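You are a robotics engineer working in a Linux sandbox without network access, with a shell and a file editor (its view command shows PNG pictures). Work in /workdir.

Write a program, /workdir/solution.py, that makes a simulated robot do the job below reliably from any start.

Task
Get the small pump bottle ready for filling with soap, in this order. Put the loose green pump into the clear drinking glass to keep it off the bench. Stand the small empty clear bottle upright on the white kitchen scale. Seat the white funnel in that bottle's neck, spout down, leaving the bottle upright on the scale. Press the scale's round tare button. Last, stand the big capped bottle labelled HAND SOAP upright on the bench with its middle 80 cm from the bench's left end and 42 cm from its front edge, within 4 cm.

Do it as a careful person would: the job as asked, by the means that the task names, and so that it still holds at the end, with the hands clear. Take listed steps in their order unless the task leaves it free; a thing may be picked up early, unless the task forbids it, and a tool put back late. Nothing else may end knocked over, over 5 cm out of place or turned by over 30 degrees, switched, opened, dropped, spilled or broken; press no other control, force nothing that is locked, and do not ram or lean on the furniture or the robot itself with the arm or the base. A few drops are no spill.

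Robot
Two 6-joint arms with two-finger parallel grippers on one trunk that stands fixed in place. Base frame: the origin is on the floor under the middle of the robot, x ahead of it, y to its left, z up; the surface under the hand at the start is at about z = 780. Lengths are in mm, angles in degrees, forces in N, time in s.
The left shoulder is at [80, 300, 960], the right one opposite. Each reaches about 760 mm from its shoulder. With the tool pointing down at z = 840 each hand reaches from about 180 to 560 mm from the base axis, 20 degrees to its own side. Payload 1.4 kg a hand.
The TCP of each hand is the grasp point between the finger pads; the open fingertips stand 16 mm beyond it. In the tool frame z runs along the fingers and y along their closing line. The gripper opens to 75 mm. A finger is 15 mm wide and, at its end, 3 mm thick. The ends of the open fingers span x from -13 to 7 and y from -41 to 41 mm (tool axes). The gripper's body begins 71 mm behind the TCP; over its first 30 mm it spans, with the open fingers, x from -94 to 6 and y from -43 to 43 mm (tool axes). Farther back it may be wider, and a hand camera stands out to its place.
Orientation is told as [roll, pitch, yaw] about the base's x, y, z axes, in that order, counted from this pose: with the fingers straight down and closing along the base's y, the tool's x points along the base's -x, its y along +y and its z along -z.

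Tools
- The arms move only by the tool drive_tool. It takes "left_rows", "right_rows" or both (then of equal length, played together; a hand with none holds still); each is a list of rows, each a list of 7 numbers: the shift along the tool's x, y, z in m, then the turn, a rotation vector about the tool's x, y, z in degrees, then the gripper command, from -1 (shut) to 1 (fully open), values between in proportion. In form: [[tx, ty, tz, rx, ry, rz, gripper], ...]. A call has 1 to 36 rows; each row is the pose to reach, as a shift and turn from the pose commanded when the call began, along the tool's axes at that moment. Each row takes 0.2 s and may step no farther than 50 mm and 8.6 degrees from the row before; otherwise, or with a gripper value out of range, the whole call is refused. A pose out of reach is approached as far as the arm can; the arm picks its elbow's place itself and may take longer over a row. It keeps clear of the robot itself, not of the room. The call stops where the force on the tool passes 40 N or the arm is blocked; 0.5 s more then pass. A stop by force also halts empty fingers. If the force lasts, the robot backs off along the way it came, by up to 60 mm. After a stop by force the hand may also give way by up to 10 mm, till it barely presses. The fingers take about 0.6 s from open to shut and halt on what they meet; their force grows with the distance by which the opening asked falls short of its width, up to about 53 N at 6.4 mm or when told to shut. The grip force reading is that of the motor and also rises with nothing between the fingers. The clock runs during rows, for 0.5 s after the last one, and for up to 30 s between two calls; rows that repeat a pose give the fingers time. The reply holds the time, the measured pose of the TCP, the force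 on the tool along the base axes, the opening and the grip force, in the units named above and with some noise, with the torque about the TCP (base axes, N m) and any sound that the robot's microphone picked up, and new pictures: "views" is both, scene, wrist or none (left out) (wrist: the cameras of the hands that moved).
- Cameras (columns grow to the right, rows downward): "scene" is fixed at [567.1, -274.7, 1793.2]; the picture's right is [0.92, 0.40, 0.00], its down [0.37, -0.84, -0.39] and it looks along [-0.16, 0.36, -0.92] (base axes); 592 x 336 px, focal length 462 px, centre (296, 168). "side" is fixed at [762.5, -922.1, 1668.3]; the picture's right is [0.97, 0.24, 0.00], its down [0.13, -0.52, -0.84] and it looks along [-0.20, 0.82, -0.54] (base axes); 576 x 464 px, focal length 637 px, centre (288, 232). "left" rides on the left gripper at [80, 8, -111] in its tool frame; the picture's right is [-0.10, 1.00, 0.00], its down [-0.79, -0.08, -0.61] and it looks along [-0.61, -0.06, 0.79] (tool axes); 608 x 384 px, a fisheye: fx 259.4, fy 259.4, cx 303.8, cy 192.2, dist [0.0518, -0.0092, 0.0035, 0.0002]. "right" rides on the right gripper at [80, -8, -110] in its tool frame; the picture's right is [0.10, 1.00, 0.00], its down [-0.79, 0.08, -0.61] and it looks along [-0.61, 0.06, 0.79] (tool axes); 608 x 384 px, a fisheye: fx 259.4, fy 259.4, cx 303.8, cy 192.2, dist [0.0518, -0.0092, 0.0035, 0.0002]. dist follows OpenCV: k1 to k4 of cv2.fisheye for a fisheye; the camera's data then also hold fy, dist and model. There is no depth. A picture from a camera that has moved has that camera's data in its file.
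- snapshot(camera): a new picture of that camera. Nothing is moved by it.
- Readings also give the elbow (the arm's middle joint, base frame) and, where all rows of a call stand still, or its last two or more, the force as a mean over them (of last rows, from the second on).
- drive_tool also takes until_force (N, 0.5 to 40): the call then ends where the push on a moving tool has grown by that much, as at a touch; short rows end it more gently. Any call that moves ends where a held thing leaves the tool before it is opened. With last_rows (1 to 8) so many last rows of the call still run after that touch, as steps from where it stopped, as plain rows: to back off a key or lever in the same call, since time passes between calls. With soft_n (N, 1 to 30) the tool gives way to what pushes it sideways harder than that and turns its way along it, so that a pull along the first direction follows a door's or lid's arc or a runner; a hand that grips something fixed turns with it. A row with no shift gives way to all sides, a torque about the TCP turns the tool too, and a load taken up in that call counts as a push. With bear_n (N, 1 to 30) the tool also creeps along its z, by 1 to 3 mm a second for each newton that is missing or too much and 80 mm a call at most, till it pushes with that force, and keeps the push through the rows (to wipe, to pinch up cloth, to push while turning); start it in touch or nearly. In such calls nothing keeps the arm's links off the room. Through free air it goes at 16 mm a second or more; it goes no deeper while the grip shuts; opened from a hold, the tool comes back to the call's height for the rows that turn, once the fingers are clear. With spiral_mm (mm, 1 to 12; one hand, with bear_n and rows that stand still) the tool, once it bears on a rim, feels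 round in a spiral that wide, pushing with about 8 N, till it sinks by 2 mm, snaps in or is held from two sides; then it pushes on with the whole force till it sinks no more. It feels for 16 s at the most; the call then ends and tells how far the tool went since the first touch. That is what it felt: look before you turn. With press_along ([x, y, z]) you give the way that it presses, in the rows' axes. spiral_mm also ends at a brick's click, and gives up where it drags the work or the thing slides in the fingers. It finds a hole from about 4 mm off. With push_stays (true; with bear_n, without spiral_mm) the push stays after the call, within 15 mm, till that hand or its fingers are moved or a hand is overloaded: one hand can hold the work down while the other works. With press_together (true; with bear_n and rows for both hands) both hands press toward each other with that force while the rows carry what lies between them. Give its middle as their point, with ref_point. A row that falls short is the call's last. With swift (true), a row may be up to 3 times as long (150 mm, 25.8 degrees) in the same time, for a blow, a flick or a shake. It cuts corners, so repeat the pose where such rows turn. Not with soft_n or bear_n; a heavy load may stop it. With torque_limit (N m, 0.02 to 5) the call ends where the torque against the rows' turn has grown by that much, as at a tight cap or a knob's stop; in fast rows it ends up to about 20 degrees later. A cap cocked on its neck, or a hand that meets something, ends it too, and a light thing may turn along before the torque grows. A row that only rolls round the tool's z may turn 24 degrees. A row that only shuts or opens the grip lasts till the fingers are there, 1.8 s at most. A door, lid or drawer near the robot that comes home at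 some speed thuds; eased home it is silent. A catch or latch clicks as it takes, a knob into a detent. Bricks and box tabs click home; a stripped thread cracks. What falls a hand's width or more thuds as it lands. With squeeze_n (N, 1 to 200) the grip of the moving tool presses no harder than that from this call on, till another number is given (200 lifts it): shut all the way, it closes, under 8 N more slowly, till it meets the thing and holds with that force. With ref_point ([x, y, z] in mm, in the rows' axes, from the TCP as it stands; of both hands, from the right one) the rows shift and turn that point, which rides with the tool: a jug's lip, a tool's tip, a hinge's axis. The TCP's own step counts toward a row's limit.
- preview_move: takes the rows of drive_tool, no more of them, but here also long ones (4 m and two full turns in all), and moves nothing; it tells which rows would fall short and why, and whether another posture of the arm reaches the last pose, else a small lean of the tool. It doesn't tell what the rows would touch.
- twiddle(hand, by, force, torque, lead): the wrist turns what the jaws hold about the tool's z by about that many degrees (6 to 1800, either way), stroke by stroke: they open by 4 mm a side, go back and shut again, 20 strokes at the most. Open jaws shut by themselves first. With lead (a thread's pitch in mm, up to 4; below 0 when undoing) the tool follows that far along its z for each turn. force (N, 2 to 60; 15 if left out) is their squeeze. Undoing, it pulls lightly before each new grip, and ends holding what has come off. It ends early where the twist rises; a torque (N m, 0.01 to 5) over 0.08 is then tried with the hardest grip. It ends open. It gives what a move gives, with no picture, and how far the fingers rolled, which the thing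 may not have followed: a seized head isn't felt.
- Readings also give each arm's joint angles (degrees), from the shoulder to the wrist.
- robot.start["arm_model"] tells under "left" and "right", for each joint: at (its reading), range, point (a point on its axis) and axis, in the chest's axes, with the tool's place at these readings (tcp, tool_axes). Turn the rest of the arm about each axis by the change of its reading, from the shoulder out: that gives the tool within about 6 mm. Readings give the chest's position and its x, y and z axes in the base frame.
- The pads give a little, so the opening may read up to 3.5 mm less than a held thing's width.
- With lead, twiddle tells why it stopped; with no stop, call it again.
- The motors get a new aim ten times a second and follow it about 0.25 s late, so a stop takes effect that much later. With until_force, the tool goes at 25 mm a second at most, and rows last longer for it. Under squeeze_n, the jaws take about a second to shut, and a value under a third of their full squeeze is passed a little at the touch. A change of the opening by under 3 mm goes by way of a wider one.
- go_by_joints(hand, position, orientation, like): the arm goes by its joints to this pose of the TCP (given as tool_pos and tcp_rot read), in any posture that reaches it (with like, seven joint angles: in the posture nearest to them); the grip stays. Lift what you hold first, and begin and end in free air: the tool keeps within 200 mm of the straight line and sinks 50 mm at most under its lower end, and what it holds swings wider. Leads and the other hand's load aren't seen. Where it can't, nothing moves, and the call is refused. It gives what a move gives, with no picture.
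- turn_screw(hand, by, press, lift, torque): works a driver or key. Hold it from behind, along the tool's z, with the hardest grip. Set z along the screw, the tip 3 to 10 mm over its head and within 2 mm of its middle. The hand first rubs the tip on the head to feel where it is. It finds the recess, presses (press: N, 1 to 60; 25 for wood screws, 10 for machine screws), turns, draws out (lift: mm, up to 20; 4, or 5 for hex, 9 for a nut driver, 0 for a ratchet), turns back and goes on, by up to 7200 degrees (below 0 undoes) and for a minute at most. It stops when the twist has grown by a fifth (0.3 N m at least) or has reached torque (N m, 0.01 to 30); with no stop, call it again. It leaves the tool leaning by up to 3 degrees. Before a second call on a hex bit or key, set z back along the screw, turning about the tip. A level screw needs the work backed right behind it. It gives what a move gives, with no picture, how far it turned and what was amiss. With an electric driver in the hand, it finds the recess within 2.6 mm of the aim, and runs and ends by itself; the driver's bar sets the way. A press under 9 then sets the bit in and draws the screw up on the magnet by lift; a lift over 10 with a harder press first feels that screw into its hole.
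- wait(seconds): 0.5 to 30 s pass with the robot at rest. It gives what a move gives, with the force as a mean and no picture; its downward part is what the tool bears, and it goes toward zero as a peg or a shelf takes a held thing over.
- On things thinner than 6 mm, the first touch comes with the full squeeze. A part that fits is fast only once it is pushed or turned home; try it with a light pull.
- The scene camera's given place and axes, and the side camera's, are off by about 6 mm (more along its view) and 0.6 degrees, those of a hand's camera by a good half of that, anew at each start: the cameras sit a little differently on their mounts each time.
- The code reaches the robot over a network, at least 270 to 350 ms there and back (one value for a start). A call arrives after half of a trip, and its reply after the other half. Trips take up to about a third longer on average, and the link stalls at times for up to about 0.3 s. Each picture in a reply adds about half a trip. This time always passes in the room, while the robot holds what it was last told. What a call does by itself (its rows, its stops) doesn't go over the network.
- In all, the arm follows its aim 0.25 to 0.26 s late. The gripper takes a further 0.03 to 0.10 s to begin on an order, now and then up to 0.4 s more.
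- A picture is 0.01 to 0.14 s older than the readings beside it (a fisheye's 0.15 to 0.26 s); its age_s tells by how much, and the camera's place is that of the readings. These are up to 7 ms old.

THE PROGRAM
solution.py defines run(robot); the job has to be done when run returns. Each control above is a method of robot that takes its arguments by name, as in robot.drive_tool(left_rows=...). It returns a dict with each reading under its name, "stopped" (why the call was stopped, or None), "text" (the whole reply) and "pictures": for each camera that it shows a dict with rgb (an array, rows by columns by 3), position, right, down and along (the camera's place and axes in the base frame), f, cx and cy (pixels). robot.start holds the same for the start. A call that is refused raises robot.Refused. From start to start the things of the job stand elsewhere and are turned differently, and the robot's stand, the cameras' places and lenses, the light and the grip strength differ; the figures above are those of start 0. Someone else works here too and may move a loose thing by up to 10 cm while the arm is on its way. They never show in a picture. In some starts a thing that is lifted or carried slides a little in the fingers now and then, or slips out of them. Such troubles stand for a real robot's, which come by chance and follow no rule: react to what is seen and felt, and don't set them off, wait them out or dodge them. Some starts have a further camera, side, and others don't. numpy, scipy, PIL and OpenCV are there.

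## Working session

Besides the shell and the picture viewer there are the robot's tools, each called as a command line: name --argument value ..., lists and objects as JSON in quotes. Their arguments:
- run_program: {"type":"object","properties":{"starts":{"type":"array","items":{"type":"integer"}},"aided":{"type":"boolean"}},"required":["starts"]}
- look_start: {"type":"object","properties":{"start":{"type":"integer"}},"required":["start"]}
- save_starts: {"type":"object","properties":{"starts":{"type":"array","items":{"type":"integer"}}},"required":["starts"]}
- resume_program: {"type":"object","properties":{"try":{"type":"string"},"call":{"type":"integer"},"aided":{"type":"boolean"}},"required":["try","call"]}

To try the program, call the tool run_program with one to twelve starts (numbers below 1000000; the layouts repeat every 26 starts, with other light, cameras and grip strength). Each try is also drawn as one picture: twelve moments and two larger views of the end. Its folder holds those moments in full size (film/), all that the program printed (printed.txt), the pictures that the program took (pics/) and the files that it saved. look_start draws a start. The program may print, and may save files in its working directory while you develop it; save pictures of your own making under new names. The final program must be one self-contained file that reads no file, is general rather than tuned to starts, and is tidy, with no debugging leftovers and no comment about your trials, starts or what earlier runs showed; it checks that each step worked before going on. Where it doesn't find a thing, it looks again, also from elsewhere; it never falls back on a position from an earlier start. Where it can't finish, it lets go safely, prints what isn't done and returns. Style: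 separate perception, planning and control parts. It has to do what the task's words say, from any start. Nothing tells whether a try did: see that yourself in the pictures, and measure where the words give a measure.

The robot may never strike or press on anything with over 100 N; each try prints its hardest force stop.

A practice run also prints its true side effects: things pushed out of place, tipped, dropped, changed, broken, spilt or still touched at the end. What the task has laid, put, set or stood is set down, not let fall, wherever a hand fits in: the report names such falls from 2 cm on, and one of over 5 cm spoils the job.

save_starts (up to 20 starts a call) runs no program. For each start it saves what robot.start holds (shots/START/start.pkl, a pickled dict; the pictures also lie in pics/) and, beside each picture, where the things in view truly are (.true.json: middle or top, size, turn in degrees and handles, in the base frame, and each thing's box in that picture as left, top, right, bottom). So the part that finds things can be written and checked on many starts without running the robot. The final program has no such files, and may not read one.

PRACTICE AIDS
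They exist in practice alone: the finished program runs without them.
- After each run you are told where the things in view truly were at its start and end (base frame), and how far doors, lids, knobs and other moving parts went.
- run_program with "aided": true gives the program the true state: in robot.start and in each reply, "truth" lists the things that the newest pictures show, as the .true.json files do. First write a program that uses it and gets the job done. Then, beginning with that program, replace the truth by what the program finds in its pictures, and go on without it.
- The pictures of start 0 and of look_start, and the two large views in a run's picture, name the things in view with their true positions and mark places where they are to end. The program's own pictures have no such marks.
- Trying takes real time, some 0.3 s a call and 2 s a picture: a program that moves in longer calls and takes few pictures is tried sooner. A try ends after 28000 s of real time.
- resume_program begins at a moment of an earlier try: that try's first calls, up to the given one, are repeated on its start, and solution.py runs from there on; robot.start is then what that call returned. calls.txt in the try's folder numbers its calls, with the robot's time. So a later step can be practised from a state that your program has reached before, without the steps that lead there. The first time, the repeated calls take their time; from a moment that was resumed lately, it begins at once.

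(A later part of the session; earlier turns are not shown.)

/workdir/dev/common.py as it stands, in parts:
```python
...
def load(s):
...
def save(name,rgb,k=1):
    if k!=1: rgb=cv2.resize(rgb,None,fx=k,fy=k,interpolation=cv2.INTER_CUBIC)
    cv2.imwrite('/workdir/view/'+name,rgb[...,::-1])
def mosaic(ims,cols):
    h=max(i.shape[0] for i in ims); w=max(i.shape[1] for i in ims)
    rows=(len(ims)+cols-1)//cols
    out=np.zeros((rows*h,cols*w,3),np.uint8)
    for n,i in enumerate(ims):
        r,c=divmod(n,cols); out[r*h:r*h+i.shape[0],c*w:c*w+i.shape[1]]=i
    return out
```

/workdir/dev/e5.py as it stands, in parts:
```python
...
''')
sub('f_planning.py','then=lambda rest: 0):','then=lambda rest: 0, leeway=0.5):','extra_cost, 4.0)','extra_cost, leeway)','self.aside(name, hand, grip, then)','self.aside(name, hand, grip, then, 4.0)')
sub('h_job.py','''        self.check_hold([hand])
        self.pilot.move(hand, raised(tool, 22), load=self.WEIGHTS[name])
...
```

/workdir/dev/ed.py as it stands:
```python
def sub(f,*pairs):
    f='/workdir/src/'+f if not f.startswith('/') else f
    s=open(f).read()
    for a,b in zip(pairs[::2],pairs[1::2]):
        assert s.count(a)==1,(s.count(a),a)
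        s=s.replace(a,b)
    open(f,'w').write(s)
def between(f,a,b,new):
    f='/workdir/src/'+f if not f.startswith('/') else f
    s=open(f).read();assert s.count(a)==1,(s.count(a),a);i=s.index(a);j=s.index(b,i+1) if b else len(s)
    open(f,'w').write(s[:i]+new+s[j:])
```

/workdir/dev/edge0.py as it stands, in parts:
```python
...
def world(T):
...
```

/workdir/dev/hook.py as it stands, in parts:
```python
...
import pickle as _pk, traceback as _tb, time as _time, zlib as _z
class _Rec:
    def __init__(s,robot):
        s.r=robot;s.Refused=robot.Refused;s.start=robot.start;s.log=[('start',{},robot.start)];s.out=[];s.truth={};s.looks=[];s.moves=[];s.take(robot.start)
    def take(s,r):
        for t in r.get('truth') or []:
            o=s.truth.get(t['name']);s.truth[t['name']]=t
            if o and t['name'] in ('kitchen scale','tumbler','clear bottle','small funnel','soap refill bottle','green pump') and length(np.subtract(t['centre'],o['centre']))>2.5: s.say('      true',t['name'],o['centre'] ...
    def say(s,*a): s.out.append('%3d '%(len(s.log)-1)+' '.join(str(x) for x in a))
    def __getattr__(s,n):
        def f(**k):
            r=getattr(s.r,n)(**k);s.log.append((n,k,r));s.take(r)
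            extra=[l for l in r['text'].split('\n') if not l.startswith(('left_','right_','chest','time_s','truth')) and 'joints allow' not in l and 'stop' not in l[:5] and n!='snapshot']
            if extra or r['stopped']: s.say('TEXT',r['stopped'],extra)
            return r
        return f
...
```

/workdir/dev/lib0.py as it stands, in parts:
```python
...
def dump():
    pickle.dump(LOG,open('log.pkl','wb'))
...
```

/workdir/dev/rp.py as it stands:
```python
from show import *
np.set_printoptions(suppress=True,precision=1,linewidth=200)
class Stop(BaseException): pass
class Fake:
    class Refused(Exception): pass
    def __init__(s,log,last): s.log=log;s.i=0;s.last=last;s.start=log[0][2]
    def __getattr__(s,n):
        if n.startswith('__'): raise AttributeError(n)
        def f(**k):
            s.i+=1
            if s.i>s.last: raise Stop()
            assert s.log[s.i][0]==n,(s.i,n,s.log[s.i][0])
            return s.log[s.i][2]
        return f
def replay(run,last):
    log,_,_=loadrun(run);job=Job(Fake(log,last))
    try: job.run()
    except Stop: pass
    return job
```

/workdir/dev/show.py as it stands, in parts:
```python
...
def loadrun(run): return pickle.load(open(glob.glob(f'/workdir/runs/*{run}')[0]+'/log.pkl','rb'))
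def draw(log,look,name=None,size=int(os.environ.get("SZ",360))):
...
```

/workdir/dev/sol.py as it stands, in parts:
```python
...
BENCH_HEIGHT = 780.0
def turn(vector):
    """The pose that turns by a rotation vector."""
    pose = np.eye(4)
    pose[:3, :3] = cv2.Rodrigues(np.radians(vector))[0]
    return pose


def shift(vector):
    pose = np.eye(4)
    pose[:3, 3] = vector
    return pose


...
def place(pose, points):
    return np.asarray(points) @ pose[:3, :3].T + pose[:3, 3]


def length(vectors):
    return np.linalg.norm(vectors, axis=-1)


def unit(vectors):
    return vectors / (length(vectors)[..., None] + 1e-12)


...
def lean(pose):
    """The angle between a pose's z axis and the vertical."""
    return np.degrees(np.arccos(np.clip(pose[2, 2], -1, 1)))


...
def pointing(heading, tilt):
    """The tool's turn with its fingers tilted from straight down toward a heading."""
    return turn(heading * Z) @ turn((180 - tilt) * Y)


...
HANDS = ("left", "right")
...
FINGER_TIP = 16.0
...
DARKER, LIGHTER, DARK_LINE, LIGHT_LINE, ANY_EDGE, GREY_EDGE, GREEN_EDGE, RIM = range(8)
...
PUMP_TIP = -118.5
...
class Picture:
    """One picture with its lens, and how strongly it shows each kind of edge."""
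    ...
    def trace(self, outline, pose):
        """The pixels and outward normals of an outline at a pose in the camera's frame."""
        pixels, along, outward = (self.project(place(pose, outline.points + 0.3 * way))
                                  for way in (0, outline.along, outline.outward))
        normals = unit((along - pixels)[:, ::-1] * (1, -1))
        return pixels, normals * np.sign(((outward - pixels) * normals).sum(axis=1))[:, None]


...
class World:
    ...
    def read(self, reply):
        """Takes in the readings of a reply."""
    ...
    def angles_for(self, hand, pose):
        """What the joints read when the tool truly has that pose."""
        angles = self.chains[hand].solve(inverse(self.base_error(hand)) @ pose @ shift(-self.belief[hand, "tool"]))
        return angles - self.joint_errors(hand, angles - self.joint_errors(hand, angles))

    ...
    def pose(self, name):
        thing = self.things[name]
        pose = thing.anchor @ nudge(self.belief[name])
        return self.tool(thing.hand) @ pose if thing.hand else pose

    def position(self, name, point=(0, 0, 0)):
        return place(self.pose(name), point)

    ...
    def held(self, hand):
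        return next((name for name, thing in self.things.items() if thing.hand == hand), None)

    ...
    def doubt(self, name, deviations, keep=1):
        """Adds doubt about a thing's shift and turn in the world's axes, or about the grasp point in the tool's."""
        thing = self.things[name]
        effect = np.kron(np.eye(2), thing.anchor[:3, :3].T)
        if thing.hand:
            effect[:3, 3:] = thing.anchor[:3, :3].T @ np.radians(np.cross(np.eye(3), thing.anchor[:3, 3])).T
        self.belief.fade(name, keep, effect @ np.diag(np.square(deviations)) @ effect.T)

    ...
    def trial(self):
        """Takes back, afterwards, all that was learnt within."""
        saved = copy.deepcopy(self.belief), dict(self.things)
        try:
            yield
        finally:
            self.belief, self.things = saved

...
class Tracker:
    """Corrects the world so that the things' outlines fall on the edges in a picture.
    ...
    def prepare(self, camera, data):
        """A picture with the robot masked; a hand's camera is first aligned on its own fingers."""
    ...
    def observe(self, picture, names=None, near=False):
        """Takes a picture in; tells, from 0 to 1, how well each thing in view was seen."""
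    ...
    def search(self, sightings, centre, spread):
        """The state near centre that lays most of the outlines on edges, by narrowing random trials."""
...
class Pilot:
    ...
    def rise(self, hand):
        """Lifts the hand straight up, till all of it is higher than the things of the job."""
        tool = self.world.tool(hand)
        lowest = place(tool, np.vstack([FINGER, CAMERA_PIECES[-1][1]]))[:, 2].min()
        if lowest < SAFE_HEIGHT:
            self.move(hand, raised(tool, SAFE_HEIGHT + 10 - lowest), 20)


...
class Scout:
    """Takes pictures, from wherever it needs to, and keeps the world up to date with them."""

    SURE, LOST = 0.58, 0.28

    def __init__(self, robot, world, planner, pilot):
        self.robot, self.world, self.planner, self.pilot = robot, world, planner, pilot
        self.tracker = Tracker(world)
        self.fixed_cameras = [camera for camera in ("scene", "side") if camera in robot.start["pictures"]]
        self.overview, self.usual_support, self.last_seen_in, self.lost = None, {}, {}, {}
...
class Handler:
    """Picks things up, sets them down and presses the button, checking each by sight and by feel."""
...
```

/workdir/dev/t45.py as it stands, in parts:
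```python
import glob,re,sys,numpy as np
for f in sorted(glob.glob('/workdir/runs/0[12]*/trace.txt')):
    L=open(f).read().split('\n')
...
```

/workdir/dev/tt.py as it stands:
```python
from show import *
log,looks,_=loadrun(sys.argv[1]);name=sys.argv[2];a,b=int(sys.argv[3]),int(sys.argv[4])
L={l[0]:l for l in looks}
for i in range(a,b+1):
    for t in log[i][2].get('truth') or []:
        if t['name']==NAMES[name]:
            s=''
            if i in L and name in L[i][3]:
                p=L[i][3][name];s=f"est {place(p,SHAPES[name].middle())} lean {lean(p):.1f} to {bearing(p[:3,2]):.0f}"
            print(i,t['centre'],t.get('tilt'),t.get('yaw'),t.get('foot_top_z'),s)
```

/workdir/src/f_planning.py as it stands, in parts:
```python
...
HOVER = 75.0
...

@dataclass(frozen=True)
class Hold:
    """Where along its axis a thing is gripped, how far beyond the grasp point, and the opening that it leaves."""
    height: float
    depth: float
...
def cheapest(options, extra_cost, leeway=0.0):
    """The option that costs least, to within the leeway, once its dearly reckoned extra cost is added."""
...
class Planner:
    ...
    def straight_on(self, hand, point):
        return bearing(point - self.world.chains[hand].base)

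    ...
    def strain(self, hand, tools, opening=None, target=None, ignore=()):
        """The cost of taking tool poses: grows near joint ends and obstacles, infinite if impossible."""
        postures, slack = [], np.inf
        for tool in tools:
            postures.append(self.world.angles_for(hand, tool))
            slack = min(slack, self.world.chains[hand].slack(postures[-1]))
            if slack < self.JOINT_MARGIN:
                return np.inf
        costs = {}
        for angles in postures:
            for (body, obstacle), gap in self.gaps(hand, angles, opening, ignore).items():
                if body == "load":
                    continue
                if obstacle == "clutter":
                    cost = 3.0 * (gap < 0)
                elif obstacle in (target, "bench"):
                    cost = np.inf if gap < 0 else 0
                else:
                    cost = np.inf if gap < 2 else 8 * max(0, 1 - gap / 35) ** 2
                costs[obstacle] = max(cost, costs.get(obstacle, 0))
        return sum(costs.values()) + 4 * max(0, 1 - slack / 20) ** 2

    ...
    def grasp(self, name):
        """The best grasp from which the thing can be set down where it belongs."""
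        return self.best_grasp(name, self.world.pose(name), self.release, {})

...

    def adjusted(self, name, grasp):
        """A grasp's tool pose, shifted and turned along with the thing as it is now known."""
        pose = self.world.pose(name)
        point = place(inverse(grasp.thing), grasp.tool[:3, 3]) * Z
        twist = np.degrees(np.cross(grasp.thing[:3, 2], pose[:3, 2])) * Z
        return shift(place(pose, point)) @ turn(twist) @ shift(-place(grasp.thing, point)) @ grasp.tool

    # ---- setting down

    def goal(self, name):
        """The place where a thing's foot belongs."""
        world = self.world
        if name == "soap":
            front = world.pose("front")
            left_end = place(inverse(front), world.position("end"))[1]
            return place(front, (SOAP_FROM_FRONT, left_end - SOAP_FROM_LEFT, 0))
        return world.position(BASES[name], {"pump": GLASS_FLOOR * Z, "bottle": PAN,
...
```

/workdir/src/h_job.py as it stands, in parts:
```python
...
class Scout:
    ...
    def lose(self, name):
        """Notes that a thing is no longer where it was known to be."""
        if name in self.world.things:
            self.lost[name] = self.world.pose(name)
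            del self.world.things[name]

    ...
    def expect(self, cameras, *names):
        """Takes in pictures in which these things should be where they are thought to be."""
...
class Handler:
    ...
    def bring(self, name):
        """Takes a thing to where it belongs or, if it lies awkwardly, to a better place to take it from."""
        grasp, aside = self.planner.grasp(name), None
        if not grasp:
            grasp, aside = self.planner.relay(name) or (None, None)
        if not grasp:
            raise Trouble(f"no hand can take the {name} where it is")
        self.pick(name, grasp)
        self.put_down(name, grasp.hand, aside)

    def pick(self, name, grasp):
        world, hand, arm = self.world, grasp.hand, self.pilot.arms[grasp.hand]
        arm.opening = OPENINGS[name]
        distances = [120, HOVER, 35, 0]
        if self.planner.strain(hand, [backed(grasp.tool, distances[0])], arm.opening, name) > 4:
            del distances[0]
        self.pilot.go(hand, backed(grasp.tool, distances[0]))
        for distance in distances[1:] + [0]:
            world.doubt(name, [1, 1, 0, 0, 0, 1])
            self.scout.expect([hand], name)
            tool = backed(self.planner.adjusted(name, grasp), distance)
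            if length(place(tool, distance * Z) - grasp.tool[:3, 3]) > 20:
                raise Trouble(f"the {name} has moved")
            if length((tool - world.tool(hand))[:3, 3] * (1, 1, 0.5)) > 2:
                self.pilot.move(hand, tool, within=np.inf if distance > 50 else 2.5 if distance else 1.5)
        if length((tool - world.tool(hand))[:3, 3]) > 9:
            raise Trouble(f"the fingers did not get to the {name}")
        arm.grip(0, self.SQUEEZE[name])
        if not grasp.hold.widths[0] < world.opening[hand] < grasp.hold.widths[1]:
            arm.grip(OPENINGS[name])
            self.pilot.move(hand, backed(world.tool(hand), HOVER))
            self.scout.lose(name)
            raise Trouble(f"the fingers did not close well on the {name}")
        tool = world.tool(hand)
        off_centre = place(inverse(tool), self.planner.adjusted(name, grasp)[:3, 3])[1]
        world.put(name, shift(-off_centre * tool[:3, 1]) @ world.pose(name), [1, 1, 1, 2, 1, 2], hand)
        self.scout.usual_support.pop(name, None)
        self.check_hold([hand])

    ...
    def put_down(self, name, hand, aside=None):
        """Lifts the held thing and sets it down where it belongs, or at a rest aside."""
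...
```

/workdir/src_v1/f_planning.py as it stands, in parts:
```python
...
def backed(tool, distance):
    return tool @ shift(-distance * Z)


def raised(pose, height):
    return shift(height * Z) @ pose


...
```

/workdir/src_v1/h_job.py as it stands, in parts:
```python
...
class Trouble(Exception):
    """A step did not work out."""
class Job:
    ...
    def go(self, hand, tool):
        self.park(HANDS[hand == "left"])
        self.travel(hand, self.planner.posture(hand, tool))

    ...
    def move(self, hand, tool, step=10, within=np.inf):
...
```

```bash
cd /workdir/dev; export OMP_NUM_THREADS=1; cat > t44.py <<'EOF'
from rp import *
ims=[]
for run,c,n in (('020_start0',63,'bottle'),('021_start34',51,'bottle'),('021_start28',26,'pump'),('020_start5',115,'soap')):
    log,looks,moves=loadrun(run)
    L=[l for l in looks if l[0]==c][::2]
    ims+=[draw(log,l,n,330) for l in L]
save('a.png',mosaic(ims,4))
EOF
python t44.py; sed -n '1,/^class Belief/p' ../src/d_perception.py; python tt.py 020_start0 bottle 50 70 | cut -c1-150| tail -22
```

```text
# ======================================================================================
# Perception
# ======================================================================================


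def soft(response, half=0.04):
    """A response squeezed into 0 to 1."""
    response = np.maximum(response, 0)
    return response / (response + half)


class Picture:
    """One picture with its lens, and how strongly it shows each kind of edge."""

    def __init__(self, camera, data):
        self.camera = camera
        self.rgb = np.asarray(data["rgb"], np.float32)
        self.stated = shift(data["position"])
        self.stated[:3, :3] = Rotation.from_matrix(np.c_[data["right"], data["down"], data["along"]]).as_matrix()
        self.focal, self.centre = data["f"], np.array([data["cx"], data["cy"]]) - 0.5
        self.bend = np.r_[data["dist"][::-1], 1] if data.get("model") == "fisheye" else None
        red, green, blue = cv2.split(self.rgb)
        self.grey = (red + green + blue) / 3
        self.warmth = (red - (green + blue) / 2) / (self.grey + 12)
        self.greenness = (green - np.maximum(red, blue)) / (self.grey + 25)
        local = cv2.GaussianBlur(self.grey, (0, 0), 3)
        level = cv2.blur(cv2.dilate(local, np.ones((9, 9))), (5, 5))[..., None] * 0.9 + 12
        first, second = ((0, 1), (1, 0)), ((0, 2), (1, 1), (2, 0))
        self.grey_slope = self.derivatives(self.grey, 0.8, first) / level
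        self.grey_curve = self.derivatives(self.grey - local, 1.0, second) / level
        self.warm_slope = self.derivatives(self.warmth, 1.1, first)
        self.green_slope = self.derivatives(self.greenness, 0.9, first)
        rows, columns = np.indices(self.grey.shape)
        self.open = np.zeros(self.grey.shape, np.uint8)
        self.open[3:-3, 3:-3] = 1
        if self.bend is not None:
            self.open[np.hypot(columns - self.centre[0], rows - self.centre[1]) > 0.485 * columns.shape[1]] = 0

    @staticmethod
    def derivatives(image, blur, orders):
        return np.dstack([ndimage.gaussian_filter(image, blur, order) for order in orders])

    def project(self, points):
        """The pixels of points given in the camera's frame."""
        if self.bend is None:
            return self.centre + self.focal * points[..., :2] / np.maximum(points[..., 2:], 1)
        across = length(points[..., :2]) + 1e-9
        angle = np.minimum(np.arctan2(across, points[..., 2]), 1.8)
        return self.centre + points[..., :2] * (self.focal * angle * np.polyval(self.bend, angle**2) / across)[..., None]

    @staticmethod
    def sample(image, pixels, how=cv2.INTER_CUBIC):
        count = pixels.size // 2
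        grid = np.zeros((count // 256 + 1, 256, 2), np.float32)
        grid.reshape(-1, 2)[:count] = pixels.reshape(-1, 2)
        values = cv2.remap(image, grid, None, how).reshape((-1,) + image.shape[2:])
        return values[:count].reshape(pixels.shape[:-1] + image.shape[2:])

    def shows(self, pixels):
        return self.sample(self.open, pixels, cv2.INTER_NEAREST) > 0

    def cover(self, points, margin):
        """Rules out what lies behind a convex piece, given in the camera's frame."""
        points = points[points[:, 2] > 0]
        if len(points) > 2:
            hull = cv2.convexHull(self.project(points).round().astype(np.int32))
            cv2.fillConvexPoly(self.open, hull, 0)
            if margin:
                cv2.polylines(self.open, [hull], True, 0, 2 * margin)

    def response(self, cue, pixels, normals):
        """How much the picture looks like that cue at the pixels, going out along the normals."""
        def slope(image):
            return (self.sample(image, pixels) * normals).sum(axis=-1)

        if cue in (DARK_LINE, LIGHT_LINE):
            across, down = normals[..., 0], normals[..., 1]
            weights = np.stack([across**2, 2 * across * down, down**2], axis=-1)
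            return (self.sample(self.grey_curve, pixels) * weights).sum(axis=-1) * (2 if cue == DARK_LINE else -2)
        if cue == RIM:
            return np.maximum(self.response(LIGHT_LINE, pixels, normals), 0) + 0.7 * self.response(ANY_EDGE, pixels, normals)
        if cue == GREEN_EDGE:
            return -slope(self.green_slope)
        if cue == ANY_EDGE:
            return np.hypot(slope(self.grey_slope), 1.5 * slope(self.warm_slope))
        if cue == GREY_EDGE:
            return 0.6 * np.minimum(abs(slope(self.grey_slope)), 0.5) + 2.5 * slope(self.warm_slope)
        return slope(self.grey_slope) * (1 if cue == LIGHTER else -1)

    def responses(self, cues, pixels, normals):
        """Like response, with one cue for each row of pixels."""
        result = np.zeros(pixels.shape[:-1], np.float32)
        for cue in np.unique(cues):
            result[cues == cue] = self.response(cue, pixels[cues == cue], normals[cues == cue])
        return result

    def trace(self, outline, pose):
        """The pixels and outward normals of an outline at a pose in the camera's frame."""
        pixels, along, outward = (self.project(place(pose, outline.points + 0.3 * way))
                                  for way in (0, outline.along, outline.outward))
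        normals = unit((along - pixels)[:, ::-1] * (1, -1))
        return pixels, normals * np.sign(((outward - pixels) * normals).sum(axis=1))[:, None]


class Belief:
50 [546.0, 134.0, 844.0] 0 62.0 [780.0, 908.0] 
51 [546.0, 134.0, 844.0] 0 62.0 [780.0, 908.0] 
52 [546.0, 134.0, 844.0] 0 62.0 [780.0, 908.0] est [543.5 137.4 844.4] lean 0.0 to 39
53 [546.0, 134.0, 844.0] 0 62.0 [780.0, 908.0] 
54 [546.0, 134.0, 844.0] 0 62.0 [780.0, 908.0] 
55 [546.0, 134.0, 844.0] 0 62.0 [780.0, 908.0] 
56 [546.0, 134.0, 844.0] 0 62.0 [780.0, 908.0] 
57 [546.0, 134.0, 844.0] 0 62.0 [780.0, 908.0] est [543.3 137.3 844.4] lean 0.1 to 46
58 [546.0, 134.0, 844.0] 0 62.0 [780.0, 908.0] 
59 [546.0, 134.0, 844.0] 0 62.0 [780.0, 908.0] est [544.6 137.9 843.9] lean 0.4 to 21
60 [544.0, 135.0, 864.0] 1 62.0 [800.0, 928.0] 
61 [544.0, 135.0, 864.0] 1 62.0 [800.0, 928.0] est [541.4 138.7 863.3] lean 0.8 to 129
62 [497.0, 280.0, 864.0] 3 72.0 [799.0, 929.0] 
63 [497.0, 280.0, 864.0] 3 72.0 [798.0, 929.0] est [504.1 283.4 864.3] lean 4.9 to -173
64 [495.0, 281.0, 873.0] 3 72.0 [808.0, 938.0] 
65 [495.0, 281.0, 873.0] 3 72.0 [808.0, 938.0] est [501.7 284.1 874.2] lean 6.7 to -178
66 [490.0, 281.0, 876.0] 4 72.0 [810.0, 942.0] 
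67 [490.0, 281.0, 876.0] 4 72.0 [810.0, 942.0] est [499.1 283.4 876. ] lean 1.9 to 158
68 [489.0, 281.0, 863.0] 5 72.0 [797.0, 929.0] 
69 [490.0, 281.0, 863.0] 5 72.0 [797.0, 929.0] est [498.9 282.7 862.7] lean 1.5 to 146
70 [484.0, 280.0, 862.0] 0 72.0 [798.0, 926.0] 
```

View /workdir/view/a.png

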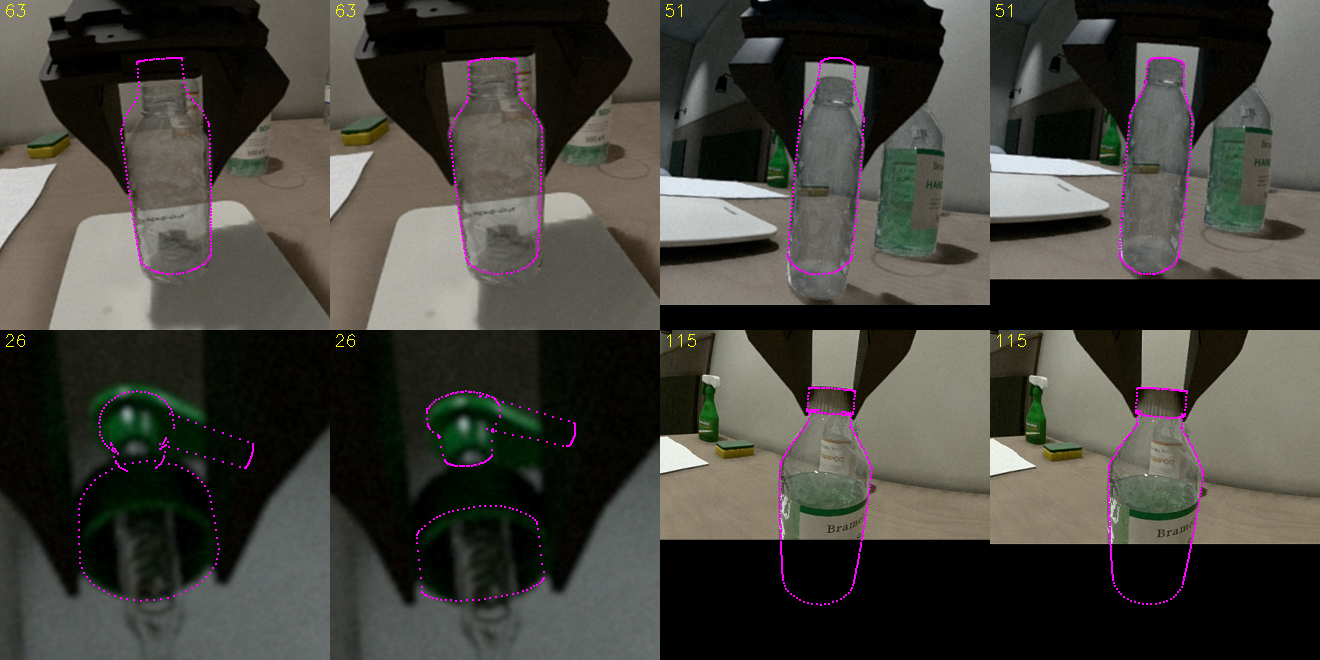

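```bash
cd /workdir/dev; export OMP_NUM_THREADS=1; cat > t46.py <<'EOF'
from rp import *
import multiprocessing as mp
def one(run):
    S=[];old=Scout.expect;oldlg=Handler.let_go
    def ex(self,cameras,*names):
        if self.world.held(cameras[0])=='pump' or 'pump' in names:
            f=self.robot;S.append((run,f.i+1,copy.deepcopy(self.world),cameras[0],f.log[f.i+1][2]['pictures'].get(cameras[0]),self.world.held(cameras[0])))
        return old(self,cameras,*names)
    def lg(self,*a): raise Stop()
    Scout.expect=ex;Handler.let_go=lg
    try: replay(run,45)
    except AssertionError as e: print(run,e)
    Scout.expect=old;Handler.let_go=oldlg
    return [s for s in S if s[4]]
runs=[d.split('/')[-1] for a in ('019','020','021') for d in sorted(glob.glob('/workdir/runs/'+a+'*'))]
with mp.Pool(2) as p: R=sum(p.map(one,runs,1),[])
pickle.dump(R,open('pumps.pkl','wb'));print(len(R))
EOF
time python t46.py 2>&1 | tail; cat > t47.py <<'EOF'
from rp import *
import multiprocessing as mp
R=pickle.load(open('pumps.pkl','rb'))
old=Picture.response
def one(a):
    k,cap,(run,i,w,cam,data,held)=a
    def resp(self,cue,pixels,normals):
        r=old(self,cue,pixels,normals)
        if cue==GREEN_EDGE: r=np.clip(r,-cap,9)+k*np.maximum(old(self,LIGHTER,pixels,normals),0)
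        return r
    Picture.response=resp
    w=copy.deepcopy(w);t=Tracker(w);t.mounted=set(HANDS);pic=t.prepare(cam,data)
    if held: w.doubt('pump',[1.5,.3,1.5,1.5,2,1.5])
    s=t.observe(pic).get('pump',0);sh=t.shown['pump'];p0=w.pose('pump');out=[]
    if held:
      for slide,swing in ((5,5),(10,12),(10,12),(10,12)):
        with w.trial():
            w.doubt('pump',[slide,.5,slide,swing/2,swing,swing/2]);b=t.observe(pic,['pump']).get('pump',0)
            out.append((b-s,b*min(1,t.shown['pump']/sh)-s,length(place(w.pose('pump')-p0,PUMP_TIP*Z))))
    return run,i,held,s,out
with mp.Pool(2) as p:
  for k,cap in eval(sys.argv[1]):
    O=p.map(one,[(k,cap,r) for r in R if r[5] or r[1]%4==0],4)
    H=[o for o in O if o[2]];A=np.array([x for o in H for x in o[4]]);far=A[A[:,2]>15]
    print(k,cap,'held',np.percentile([o[3] for o in H],[0,5,25,50]).round(2).tolist(),'free',np.percentile([o[3] for o in O if not o[2]],[0,5,25,50]).round(2).tolist(),'far',len(far),'/',len(A),np.sort(far[:,0])[-5:].round(2).tolist(),np.sort(far[:,1])[-5:].round(2).tolist())
EOF
time python t47.py "[(0,9),(.3,9),(.3,0),(.6,0),(1,0)]"
```

```text
Trouble: the pump cannot be set down as it is held
236
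0 9 held [0.42, 0.52, 0.6, 0.64] free [0.58, 0.59, 0.64, 0.67] far 16 / 528 [0.09, 0.09, 0.12, 0.12, 0.13] [0.0, 0.01, 0.06, 0.07, 0.09]
0.3 9 held [0.56, 0.6, 0.65, 0.69] free [0.59, 0.6, 0.65, 0.67] far 0 / 528 [] []
0.3 0 held [0.59, 0.62, 0.66, 0.7] free [0.6, 0.61, 0.65, 0.67] far 0 / 528 [] []
0.6 0 held [0.61, 0.65, 0.68, 0.72] free [0.6, 0.62, 0.66, 0.69] far 0 / 528 [] []
1 0 held [0.62, 0.66, 0.7, 0.74] free [0.6, 0.62, 0.66, 0.69] far 0 / 528 [] []
real	2m11.026s
user	4m3.299s
sys	0m5.606s

real	3m40.512s
user	7m7.496s
sys	0m1.577s
```

```bash
cd /workdir/dev; export OMP_NUM_THREADS=1; cat > t48.py <<'EOF'
import glob,re,numpy as np
for f in sorted(glob.glob('/workdir/runs/0*/trace.txt')):
    L=open(f).read().split('\n');held=None;seen=set();step=''
    for i,l in enumerate(L):
        if 'PICK' in l or 'TARE' in l: step=' '.join(l.split()[1:])
        if 'PUT_DOWN' in l: seen.add(l.split()[2][:4])
        m=re.search(r'true (.*) (\[.*\]) -> (\[.*\])',l)
        if m:
            key={'green pump':'pump','clear bottle':'bott','small funnel':'funn','soap refill bottle':'soap'}.get(m[1],m[1])
            a,b=np.array(eval(m[2])),np.array(eval(m[3]))
            if key not in seen and np.linalg.norm(b-a)>25:
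                seen.add(key);t=[x for x in L[i:i+60] if 'try funnel' in x and float(x.split()[3])>.7]
                print(f.split('/')[-2],l.split()[0],step,'|',key,a,b-a,'dir %.0f'%np.degrees(np.arctan2(*(b-a)[1::-1])),t[0].split(']')[1] if t else '')
EOF
python t48.py; cat t36.py
```

```text
012_start1 160 PICK soap | funn [ 756. -225.  816.] [ 11. -23. -17.] dir -64 
012_start6 62 PICK funnel | funn [ 653. -219.  816.] [-54. -65. -17.] dir -130 
012_start9 11 PICK pump | tumbler [ 318. -143.  826.] [-29. -52.   0.] dir -119 
017_start2 112 PICK soap | soap [681. 106. 868.] [ 2. -1. 26.] dir -27 
017_start6 64 PICK funnel | funn [ 653. -219.  816.] [ 98. -56. -17.] dir -30  67 160
018_start6 115 PICK soap | soap [733. -62. 868.] [ 2.  1. 25.] dir 27 
019_start16 63 PICK funnel | funn [ 598. -301.  816.] [ 85.  -2. -17.] dir -1  66 179
021_start23 62 PICK funnel | funn [647. -41. 816.] [ 58. -69. -17.] dir -50  67 118
021_start24 62 PICK funnel | funn [ 614. -225.  816.] [-63. -70. -17.] dir -132  66 52
021_start33 13 PICK pump | tumbler [378. -98. 826.] [36. 47.  0.] dir 53 
from dbg import *
import sys
from multiprocessing import Pool
name,mode=sys.argv[1:3];N=int(sys.argv[3])
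def one(k):
    s=k%26;rng=np.random.default_rng(k)
    st,T=load(s);P=true_poses(T);w=World(st);pl=Planner(w)
    for h in HANDS: w.angles[h]=pl.parked(h)
    for n,p in P.items(): w.put(n,p,[1]*6)
    for n in ('pump','bottle','funnel','soap'):
        if n==name: break
        w.put(n,pl.in_glass(rng.uniform(0,360),37) if n=='pump' else shift(pl.goal(n)),[1]*6)
    while True:
        a=rng.uniform(0,360);spot=place(shift(P[name][:3,3]*(1,1,0)+780*Z)@turn(a*Z),rng.uniform(40,115 if mode=='lie' else 100)*X)
        if name=='pump': pose=shift(spot-P[name][:3,3]*(1,1,0)-780*Z)@P[name] if mode!='lie' else shift(spot)@turn(rng.uniform(0,360)*Z)@LOOKS[name][0].rest
        else: pose=shift(spot)@turn(rng.uniform(0,360)*Z)@LOOKS[name][mode=='lie'].rest
        pts=place(pose,SHAPES[name].surface())
        if min(SHAPES[o].distance(place(inverse(w.pose(o)),pts)).min() for o in LOOKS if o!=name and o in w.things)>10: break
    w.put(name,pose,[1]*6);t=time.time();g=pl.grasp(name);r=None if g else pl.relay(name)
    m=w.middle(name);h=min(HANDS,key=lambda h:length(m-w.chains[h].base))
    return k,s,'direct' if g else 'relay' if r else 'NONE',round((g or (r and r[0]) or Option(0,0,0)).cost,1),m[:2].round(),round(length((m-w.chains[h].base)[:2])),round(wrapped(bearing(pose[:3,2])-pl.straight_on(h,m))),round(time.time()-t,1)
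with Pool(2) as p: R=p.map(one,range(N),1)
for kind in ('direct','relay','NONE'):
    A=[r for r in R if r[2]==kind]
    if A: print(kind,len(A),'cost',np.percentile([r[3] for r in A],[50,90,100]),'t',np.percentile([r[-1] for r in A],[50,100]))
for r in R:
    if r[2]=='NONE': print(*r)
```

```bash
cd /workdir/dev; export OMP_NUM_THREADS=1; cat > e.py <<'EOF'
from ed import *
sub('f_planning.py','''    # ---- setting down
''','''    def shove(self, name):
        """A hand, and the poses by which its shut fingertips swing an end of a lying thing away from it."""
        world, pose = self.world, self.world.pose(name)
        if name not in ENDS or lean(pose) < 20:
            return None
        options = []
        for hand, (end, pivot) in itertools.product(HANDS, itertools.permutations(place(pose, np.outer(ENDS[name], Z)))):
            sense = np.sign(np.cross(end - pivot, end - world.chains[hand].base)[2])
            points = [pivot + place(turn(sense * angle * Z), end - pivot) for angle in (0, 15, 30, 45)]
            points[0] = end - 25 * unit(points[1] - end)
            for extra, tilt, roll in itertools.product((-15, 0, 15), range(20, 66, 5), range(-90, 91, 45)):
                tips = pointing(self.straight_on(hand, end) + extra, tilt) @ turn(roll * Z) @ shift(-FINGER_TIP * Z)
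                stroke = [shift(point) @ tips for point in [points[0] + 60 * Z] + points]
                options.append(Option(abs(extra) / 30 + tilt / 40 + (end[2] - BENCH_HEIGHT) / 2, hand, stroke))
        return cheapest(options, lambda option: self.strain(option.hand, option.tool[:2], 0.0, name)
                        + self.strain(option.hand, option.tool[2:], 0.0, None, [name]))

    # ---- setting down
''','''

@dataclass
class Option:''','''ENDS = {"funnel": (5, 66), "bottle": (15, 122)}


@dataclass
class Option:''')
sub('h_job.py','''        if not grasp:
            raise Trouble(f"no hand can take the {name} where it is")
        self.pick(name, grasp)
        self.put_down(name, grasp.hand, aside)
''','''        if grasp:
            self.pick(name, grasp)
            self.put_down(name, grasp.hand, aside)
        else:
            self.shove(name)

    def shove(self, name):
        """Turns a lying thing that no hand can take as it lies."""
        plan = self.planner.shove(name)
        if not plan:
            raise Trouble(f"no hand can take the {name} where it is")
        world, hand, middle = self.world, plan.hand, self.world.middle(name)
        self.pilot.arms[hand].opening = 0
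        self.pilot.go(hand, plan.tool[0])
        self.scout.expect([hand], name)
        drift = shift(world.middle(name) - middle)
        for tool in plan.tool[1:]:
            self.pilot.move(hand, drift @ tool, 6)
        self.scout.lose(name)
        self.pilot.move(hand, backed(world.tool(hand), HOVER))
        self.pilot.rise(hand)
''')
sub('/workdir/dev/hook.py','''        s.r=robot;s.Refused=robot.Refused;s.start=robot.start;s.log=[('start',{},robot.start)]''','''        s.old=_pk.load(open('/workdir/runs/%s/log.pkl'%_RESUME[0],'rb'))[0][:_RESUME[1]+1] if robot.start['time_s']>1 else [('start',{},robot.start)]
        s.r=robot;s.Refused=robot.Refused;s.start=s.old[0][2];s.log=s.old[:1]''',
'''            r=getattr(s.r,n)(**k);s.log''','''            assert len(s.log)>=len(s.old) or s.old[len(s.log)][0]==n
            r=getattr(s.r,n)(**k) if len(s.log)>=len(s.old) else s.old[len(s.log)][2];s.log''',
'class _Rec:','_RESUME=("021_start23",68)\nclass _Rec:')
EOF
python e.py; python build.py hook.py; sed -n 64,72p ../runs/021_start23/calls.txt; cat > t49.py <<'EOF'
from rp import *
job=replay('021_start23',68)
p=job.planner.shove('funnel');print(p.cost,p.hand,180-lean(p.tool[0]),[job.world.angles_for(p.hand,t) for t in p.tool],[place(t,16*Z) for t in p.tool])
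EOF
python t49.py
```

```text
64 146.8 s drive_tool
65 153.2 s drive_tool
66 153.5 s snapshot
67 160.2 s drive_tool
68 160.5 s snapshot
69 163.7 s drive_tool
70 168.9 s drive_tool
71 169.2 s snapshot
72 170.3 s snapshot
Trouble: the funnel is not where it was
4.325766837855124 right 50.0 [array([12.4, 51.1, 65.2, 13.4, 10.1, 97.9]), array([12.4, 58.4, 66.3,  4.9, 10.1, 97.8]), array([14. , 66.5, 49.4, 13.9, 11.3, 98.9]), array([14.9, 69.8, 42.6, 17.6, 12. , 99.5]), array([ 16. ,  72.8,  36.2,  21. ,  12.8, 100.3])] [array([ 695.7, -147.5,  845. ]), array([ 695.7, -147.5,  785. ]), array([ 728. , -124.4,  785. ]), array([ 737.3, -113.1,  785. ]), array([743.3, -99.8, 785. ])]
```

resume_program --try "021_start23" --call 68 --aided true

```text
start 23: the program ran to its end; ended at 304 s after 42 calls; force stops 0; side effects: funnel tipped; picture: runs/022_start23/film.png
truly, at the start (base frame, mm): green pump middle [470.0, 65.0, 794.0], turned 0.0 degrees; tumbler middle [321.0, 157.0, 826.0], turned 142.0 degrees; clear bottle middle [597.0, 179.0, 844.0], turned -117.0 degrees; kitchen scale pan top [548.0, 330.0, 798.0], turned -90.0 degrees; small funnel middle [647.0, -41.0, 816.0], turned -50.0 degrees; kitchen scale tare button middle [444.0, 275.0, 799.0], slid to -0.0 (shut 0.0, open 2.0); soap refill bottle middle [765.0, 186.0, 868.0], turned -6.0 degrees; bench top [780.0, 50.0, 780.0], turned -90.0 degrees; kitchen scale middle [530.0, 330.0, 789.0], turned -90.0 degrees; mug middle [620.0, -290.0, 827.0], turned -115.0 degrees; mug middle [600.0, -440.0, 827.0], turned -75.0 degrees; green pump head middle [465.0, -20.0, 792.0], slid to -0.0 (shut 0.0, open 11.0); refill bottle cap middle [765.0, 186.0, 950.0], turned -6.0 degrees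; night light middle [612.0, -616.0, 800.0], turned 110.0 degrees; kettle switch middle [753.0, -537.0, 818.0], turned to 0.0 degrees (shut 0.0, open 14.0); teaspoon middle [810.0, -280.0, 787.0], turned -6.0 degrees
truly, at the end (base frame, mm): green pump middle [319.0, 149.0, 844.0], turned -7.0 degrees; tumbler middle [321.0, 157.0, 826.0], turned 142.0 degrees; clear bottle middle [551.0, 330.0, 862.0], turned -101.0 degrees; kitchen scale pan top [548.0, 330.0, 798.0], turned -90.0 degrees; small funnel middle [790.0, -74.0, 799.0], turned 131.0 degrees; kitchen scale tare button middle [444.0, 275.0, 799.0], slid to -0.0 (shut 0.0, open 2.0); soap refill bottle middle [765.0, 186.0, 868.0], turned -6.0 degrees; bench top [780.0, 50.0, 780.0], turned -90.0 degrees
truly, parts that move: kitchen scale tare button slides from 0 (shut) to 2 (open) mm: -0 at the start, -0 to -0 on the way, -0 at the end; green pump head slides from 0 (shut) to 11 (open) mm: -0 at the start, -0 to -0 on the way, -0 at the end; kettle switch turns from 0 (shut) to 14 (open) degrees: 0 at the start, 0 to 0 on the way, 0 at the end; kettle lid turns from 0 (shut) to 82 (open) degrees: -0 at the start, -0 to -0 on the way, -0 at the end
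Trouble: the funnel is not where it was
Trouble: no hand can take the funnel where it is
Trouble: no hand can take the funnel where it is
Trouble: no hand can take the funnel where it is
Trouble: no hand can take the funnel where it is
Trouble: no hand can take the funnel where it is
Not done: seat the funnel in the bottle
Not done: press the tare button
Not done: stand the soap bottle at its place
111 calls; cpu 33; ['63', '104', '106', '107', '108', '109']
```

```bash
cd /workdir/dev; export OMP_NUM_THREADS=1; ./tr 022_start23 68 104 130 | grep "true\|move\|try funnel 0.[6-9]\|SHOVE\|plan"
```

```text
 68 try funnel 0.77 [ 702. -108. 798.] 67 118
 68 plan grasp funnel None
 68 SHOVE funnel
 69 move right t 184.7 [ 683.4 -147.7 858.7] err [-0.1 -0. 3.3] F [1.4 0.7 1.9] w 0.0
 71 move right t 189.0 [ 713.7 -133.6 875.6] err [30.3 13.9 80.4] F [-4.7 2. 11.3] w 0.0
 72 move right t 193.4 [ 716.6 -124.4 798.5] err [0.9 0.1 3.2] F [-4.6 -1.8 1. ] w 0.0
 73 true small funnel [702, -112, 799] -> [702, -108, 799]
 73 move right t 195.4 [ 725.3 -114.1 796.4] err [ 0.4 -1. 1.1] F [-8.4 -3.7 2. ] w 0.0
 74 true small funnel [702, -108, 799] -> [703, -95, 799]
 74 move right t 197.5 [ 732. -100.9 797. ] err [ 1. -1.2 1.7] F [-11.2 -3.6 2.5] w 0.0
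 75 move right t 200.5 [ 674.1 -100.8 844.2] err [-0.2 -0.6 -0.8] F [ 6.9 0.7 -1.3] w 0.0
 76 move right t 203.5 [ 673.5 -101.2 993. ] err [-0.6 -0.3 0.7] F [-0.6 0.2 -2.4] w 0.0
 77 move right t 209.6 [ 77.9 -525. 1045.5] err [-2.1 0.9 1.5] F [ 0.6 -1.3 1.5] w 0.0
 79 move right t 217.2 [ 555.8 -138.1 966. ] err [ 2. -0.2 0.5] F [-4. -1.7 -1. ] w 0.0
 80 try funnel 0.80 [699. -90. 798.] 68 122
 80 try funnel 0.78 [699. -93. 797.] 68 122
 80 plan grasp funnel None
 80 SHOVE funnel
 81 move right t 223.5 [ 681.6 -130.8 854. ] err [-2.5 0. -2.4] F [-6.1 -0.9 0.3] w 0.0
 83 move right t 227.5 [ 681.9 -132.5 793.8] err [-2.1 -1.6 -2.3] F [-4. -0.2 2. ] w 0.0
 84 true small funnel [702, -93, 799] -> [723, -81, 799]
 84 move right t 230.6 [ 718.1 -107.5 802. ] err [ 3.6 -2. 6. ] F [-6.2 -2.7 2.3] w 0.0
 85 true small funnel [723, -81, 799] -> [735, -75, 799]
 85 move right t 232.6 [727. -94.8 802.2] err [ 4.1 -1.4 6.2] F [-9.3 -3.5 1.9] w 0.0
 86 true small funnel [735, -75, 799] -> [737, -70, 799]
 86 move right t 234.6 [732.8 -81.9 803.5] err [ 4.8 -2.4 7.5] F [-8.1 -3.9 2.6] w 0.0
 87 true small funnel [737, -70, 799] -> [726, -70, 799]
 87 move right t 237.6 [674.3 -82. 850.4] err [-0.2 0.4 -0.2] F [ 5.8 2.4 -1.7] w 0.0
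 88 move right t 240.6 [674.3 -81.2 993.2] err [-0. 0.8 1. ] F [-0.3 -1. -2.7] w 0.0
 89 move right t 246.7 [ 79.9 -527. 1045.6] err [0.2 0.8 1.1] F [ 1.9 -1.5 1.4] w 0.0
 91 move right t 254.1 [ 578.1 -115.9 965.1] err [-0.8 2.2 -0.4] F [-5.1 -1.6 -0.6] w 0.0
 92 try funnel 0.82 [721. -67. 799.] 66 103
 92 try funnel 0.68 [718. -71. 800.] 66 101
 92 plan grasp funnel None
 92 SHOVE funnel
 93 move right t 260.4 [ 692.3 -103.4 853.8] err [ 0.9 -0.5 0.2] F [ 0.1 -0.5 2.1] w 0.0
 95 move right t 264.5 [ 692. -103.6 794.1] err [ 0.3 -0.4 1.3] F [-4.7 -0.3 2.2] w 0.0
 96 true small funnel [726, -70, 799] -> [773, -75, 799]
 96 move right t 267.3 [730.1 -90.9 794.1] err [0.7 0.1 1.2] F [-7.3 -1.7 1.9] w 0.0
 97 true small funnel [773, -75, 799] -> [784, -76, 799]
 97 move right t 269.4 [744.6 -83.3 798.7] err [ 2.8 -0.3 5.9] F [-7.4 -3.3 3.1] w 0.0
 98 true small funnel [784, -76, 799] -> [790, -74, 799]
 98 move right t 271.4 [753.5 -72.6 798.7] err [ 1.9 -0.4 5.8] F [-9.4 -2.8 2.3] w 0.0
 99 move right t 274.4 [688.7 -74.3 834.4] err [ 0.8 0.6 -0.5] F [ 6.2 2.2 -1.9] w 0.0
100 move right t 277.4 [689.7 -74.8 990.3] err [ 1. -0.5 0.6] F [-0.9 -0.6 -1.9] w 0.0
101 move right t 283.7 [ 80.8 -529.9 1048. ] err [ 1. -0.6 2.5] F [ 2.1 -0.7 2. ] w 0.0
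103 move right t 290.8 [ 566.2 -136.1 1019.5] err [ 2.5 3.9 -2.1] F [-6.2 -2.2 -3. ] w 0.0
104 try funnel 0.73 [788. -70. 798.] 67 53
104 plan grasp funnel None
104 SHOVE funnel
```

```bash
cd /workdir/dev; export OMP_NUM_THREADS=1; cat > t43.py <<'EOF'
from rp import *
log,looks,moves=loadrun('022_start23')
for i in (69,71,72): r=log[i][2];print(i,len(log[i][1]['right_rows']),np.array(log[i][1]['right_rows'][-1])*[1e3,1e3,1e3,1,1,1,1],r['time_s'],r['right_joint angles'],r['right_tool_pos'],r['right_moment'],[l for l in r['text'].split('\n') if 'reach' in l or 'heard' in l])
for m in moves:
    if abs(m[2]-m[4]).max()>4: print(m[2],m[3],m[4])
save('a.png',mosaic([draw(log,[l for l in looks if l[0]==c][0]) for c in (70,82)],2))
EOF
python t43.py
```

```text
69 21 [-10.1 -42.6 164.4   4.2 -18.5 101.7  -1. ] 184.7 [12.5, 50.6, 0.0, 79.3, -0.6, 100.4, 98.1] [686.3, -148.3, 865.7] [-0.01, 0.07, 0.03] []
71 14 [ -0.7 -47.2  38.    0.1   0.4  -0.3  -1. ] 189.0 [13.0, 54.5, 0.0, 78.5, -15.7, 100.9, 96.7] [715.6, -136.9, 881.6] [-0.89, 0.84, -0.46] []
72 18 [27.2 22.8 23.6  0.1  0.2  0.2 -1. ] 193.4 [13.7, 66.2, 0.0, 63.7, -0.4, 101.0, 98.9] [719.5, -127.4, 804.4] [0.0, 0.0, 0.03] []
[12.2 58.4 66.7  4.7 10.  97.7] [11.9 59.2 66.8  4.4  9.9 97.6] [13.  54.5 64.8 -2.  10.8 96.7]
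```

View /workdir/view/a.png

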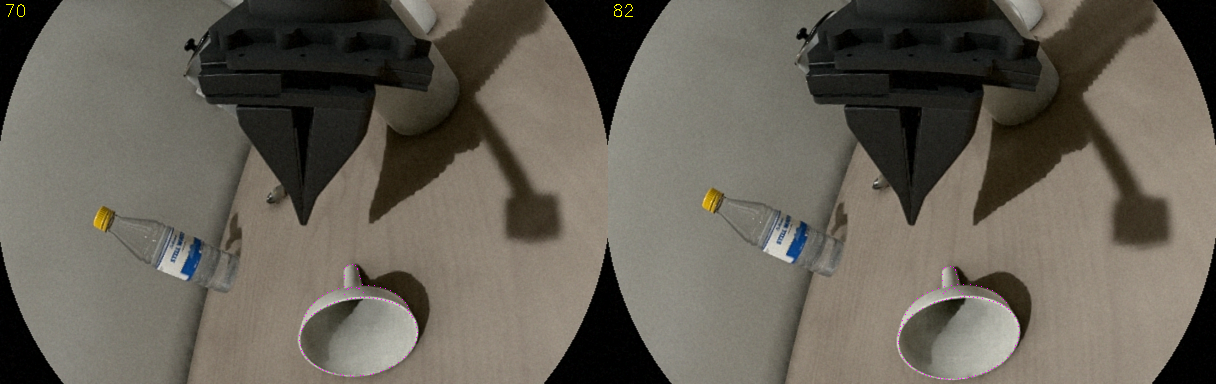

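```bash
cd /workdir/dev; export OMP_NUM_THREADS=1; sed -n '/def map_clutter/,$p' ../src/e_finder.py | head -40; cat > e.py <<'EOF'
from ed import *
between('f_planning.py','    def shove(self','    # ---- setting down','''    def rake(self, name):
        """The best pose that has the shut fingertips just beyond a lying thing, to draw it nearer."""
        world, pose = self.world, self.world.pose(name)
        options = []
        for hand, height in itertools.product(HANDS, RAKED_AT[name] if lean(pose) > 20 else ()):
            point = place(pose, height * Z)
            heading = self.straight_on(hand, point)
            for beyond, above, tilt, roll in itertools.product(range(10, 61, 5), (-6, 0, 10, 20), range(20, 76, 5), ROLLS):
                tool = shift(point) @ turn(heading * Z) @ shift((beyond, 0, above)) @ pointing(0, tilt) @ turn(roll * Z)
                options.append(Option(tilt / 20 + above / 10 + beyond / 100, hand, backed(tool, FINGER_TIP)))
        return cheapest(options, lambda option: self.strain(
            option.hand, [raised(option.tool, -3), raised(option.tool, 60)], 0.0, name))

''')
sub('f_planning.py','ENDS = {"funnel": (5, 66), "bottle": (15, 122)}','RAKED_AT = {"funnel": (62,), "bottle": (15, 122)}\nROLLS = (0,)','cost = 3.0 * (gap < 0)','cost = 8.0 * (gap < 0)')
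between('h_job.py','    def shove(self','    def pick(self','''    def rake(self, name):
        """Draws a lying thing nearer that no hand can take where it is."""
        plan = self.planner.rake(name)
        if not plan:
            raise Trouble(f"no hand can take the {name} where it is")
        world, hand, middle = self.world, plan.hand, self.world.middle(name)
        self.pilot.arms[hand].opening = 0
        self.pilot.go(hand, raised(plan.tool, 60))
        self.scout.expect([hand], name)
        tool = shift(world.middle(name) - middle) @ plan.tool
        self.pilot.move(hand, tool, within=2.5)
        self.scout.lose(name)
        self.pilot.move(hand, shift(-100 * unit(tool[:3, 2] * (1, 1, 0))) @ tool, 6)
        self.pilot.rise(hand)

''')
sub('h_job.py','self.shove(name)','self.rake(name)')
EOF
python e.py; python build.py hook.py;cat > t49.py <<'EOF'
from rp import *
job=replay('021_start23',68)
t=time.time();p=job.planner.rake('funnel');print(p.cost,p.hand,180-lean(p.tool),job.world.angles_for(p.hand,p.tool),place(p.tool,16*Z),job.world.position('funnel',62*Z),time.time()-t)
EOF
python t49.py
```

```text
    def map_clutter(self):
        """Marks the columns on the bench that show no wood from their foot up, and nothing ruled out."""
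        clutter = self.world.clutter
        spots, heights = clutter.spots(), np.arange(0, 200, 20)
        pixels = self.pixels(spots[:, None] + heights[:, None] * Z)
        filled = self.picture.shows(pixels) & (self.picture.sample(self.tints["wood"], pixels, cv2.INTER_LINEAR) < 0.5)
        filled[self.world.depth(spots) < 20] = False
        tops = ndimage.grey_opening(20.0 * filled.cumprod(axis=1).sum(axis=1).reshape(clutter.CELLS), 3)
        clutter.heights = ndimage.grey_dilation(np.where(tops > 0, BENCH_HEIGHT + tops, 0), 5)

    def rule_out(self, names):
        """Keeps known things from being taken for others."""
        for name in names:
            for solid in SHAPES[name].solids:
                self.picture.cover(place(self.back @ self.world.pose(name), solid.surface), 1)
Trouble: the funnel is not where it was
Trouble: no hand can take the funnel where it isTraceback (most recent call last):
  File "/workdir/dev/t49.py", line 3, in <module>
    t=time.time();p=job.planner.rake('funnel');print(p.cost,p.hand,180-lean(p.tool),job.world.angles_for(p.hand,p.tool),place(p.tool,16*Z),job.world.position('funnel',62*Z),time.time()-t)
                                                     ^^^^^^
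AttributeError: 'NoneType' object has no attribute 'cost'
```

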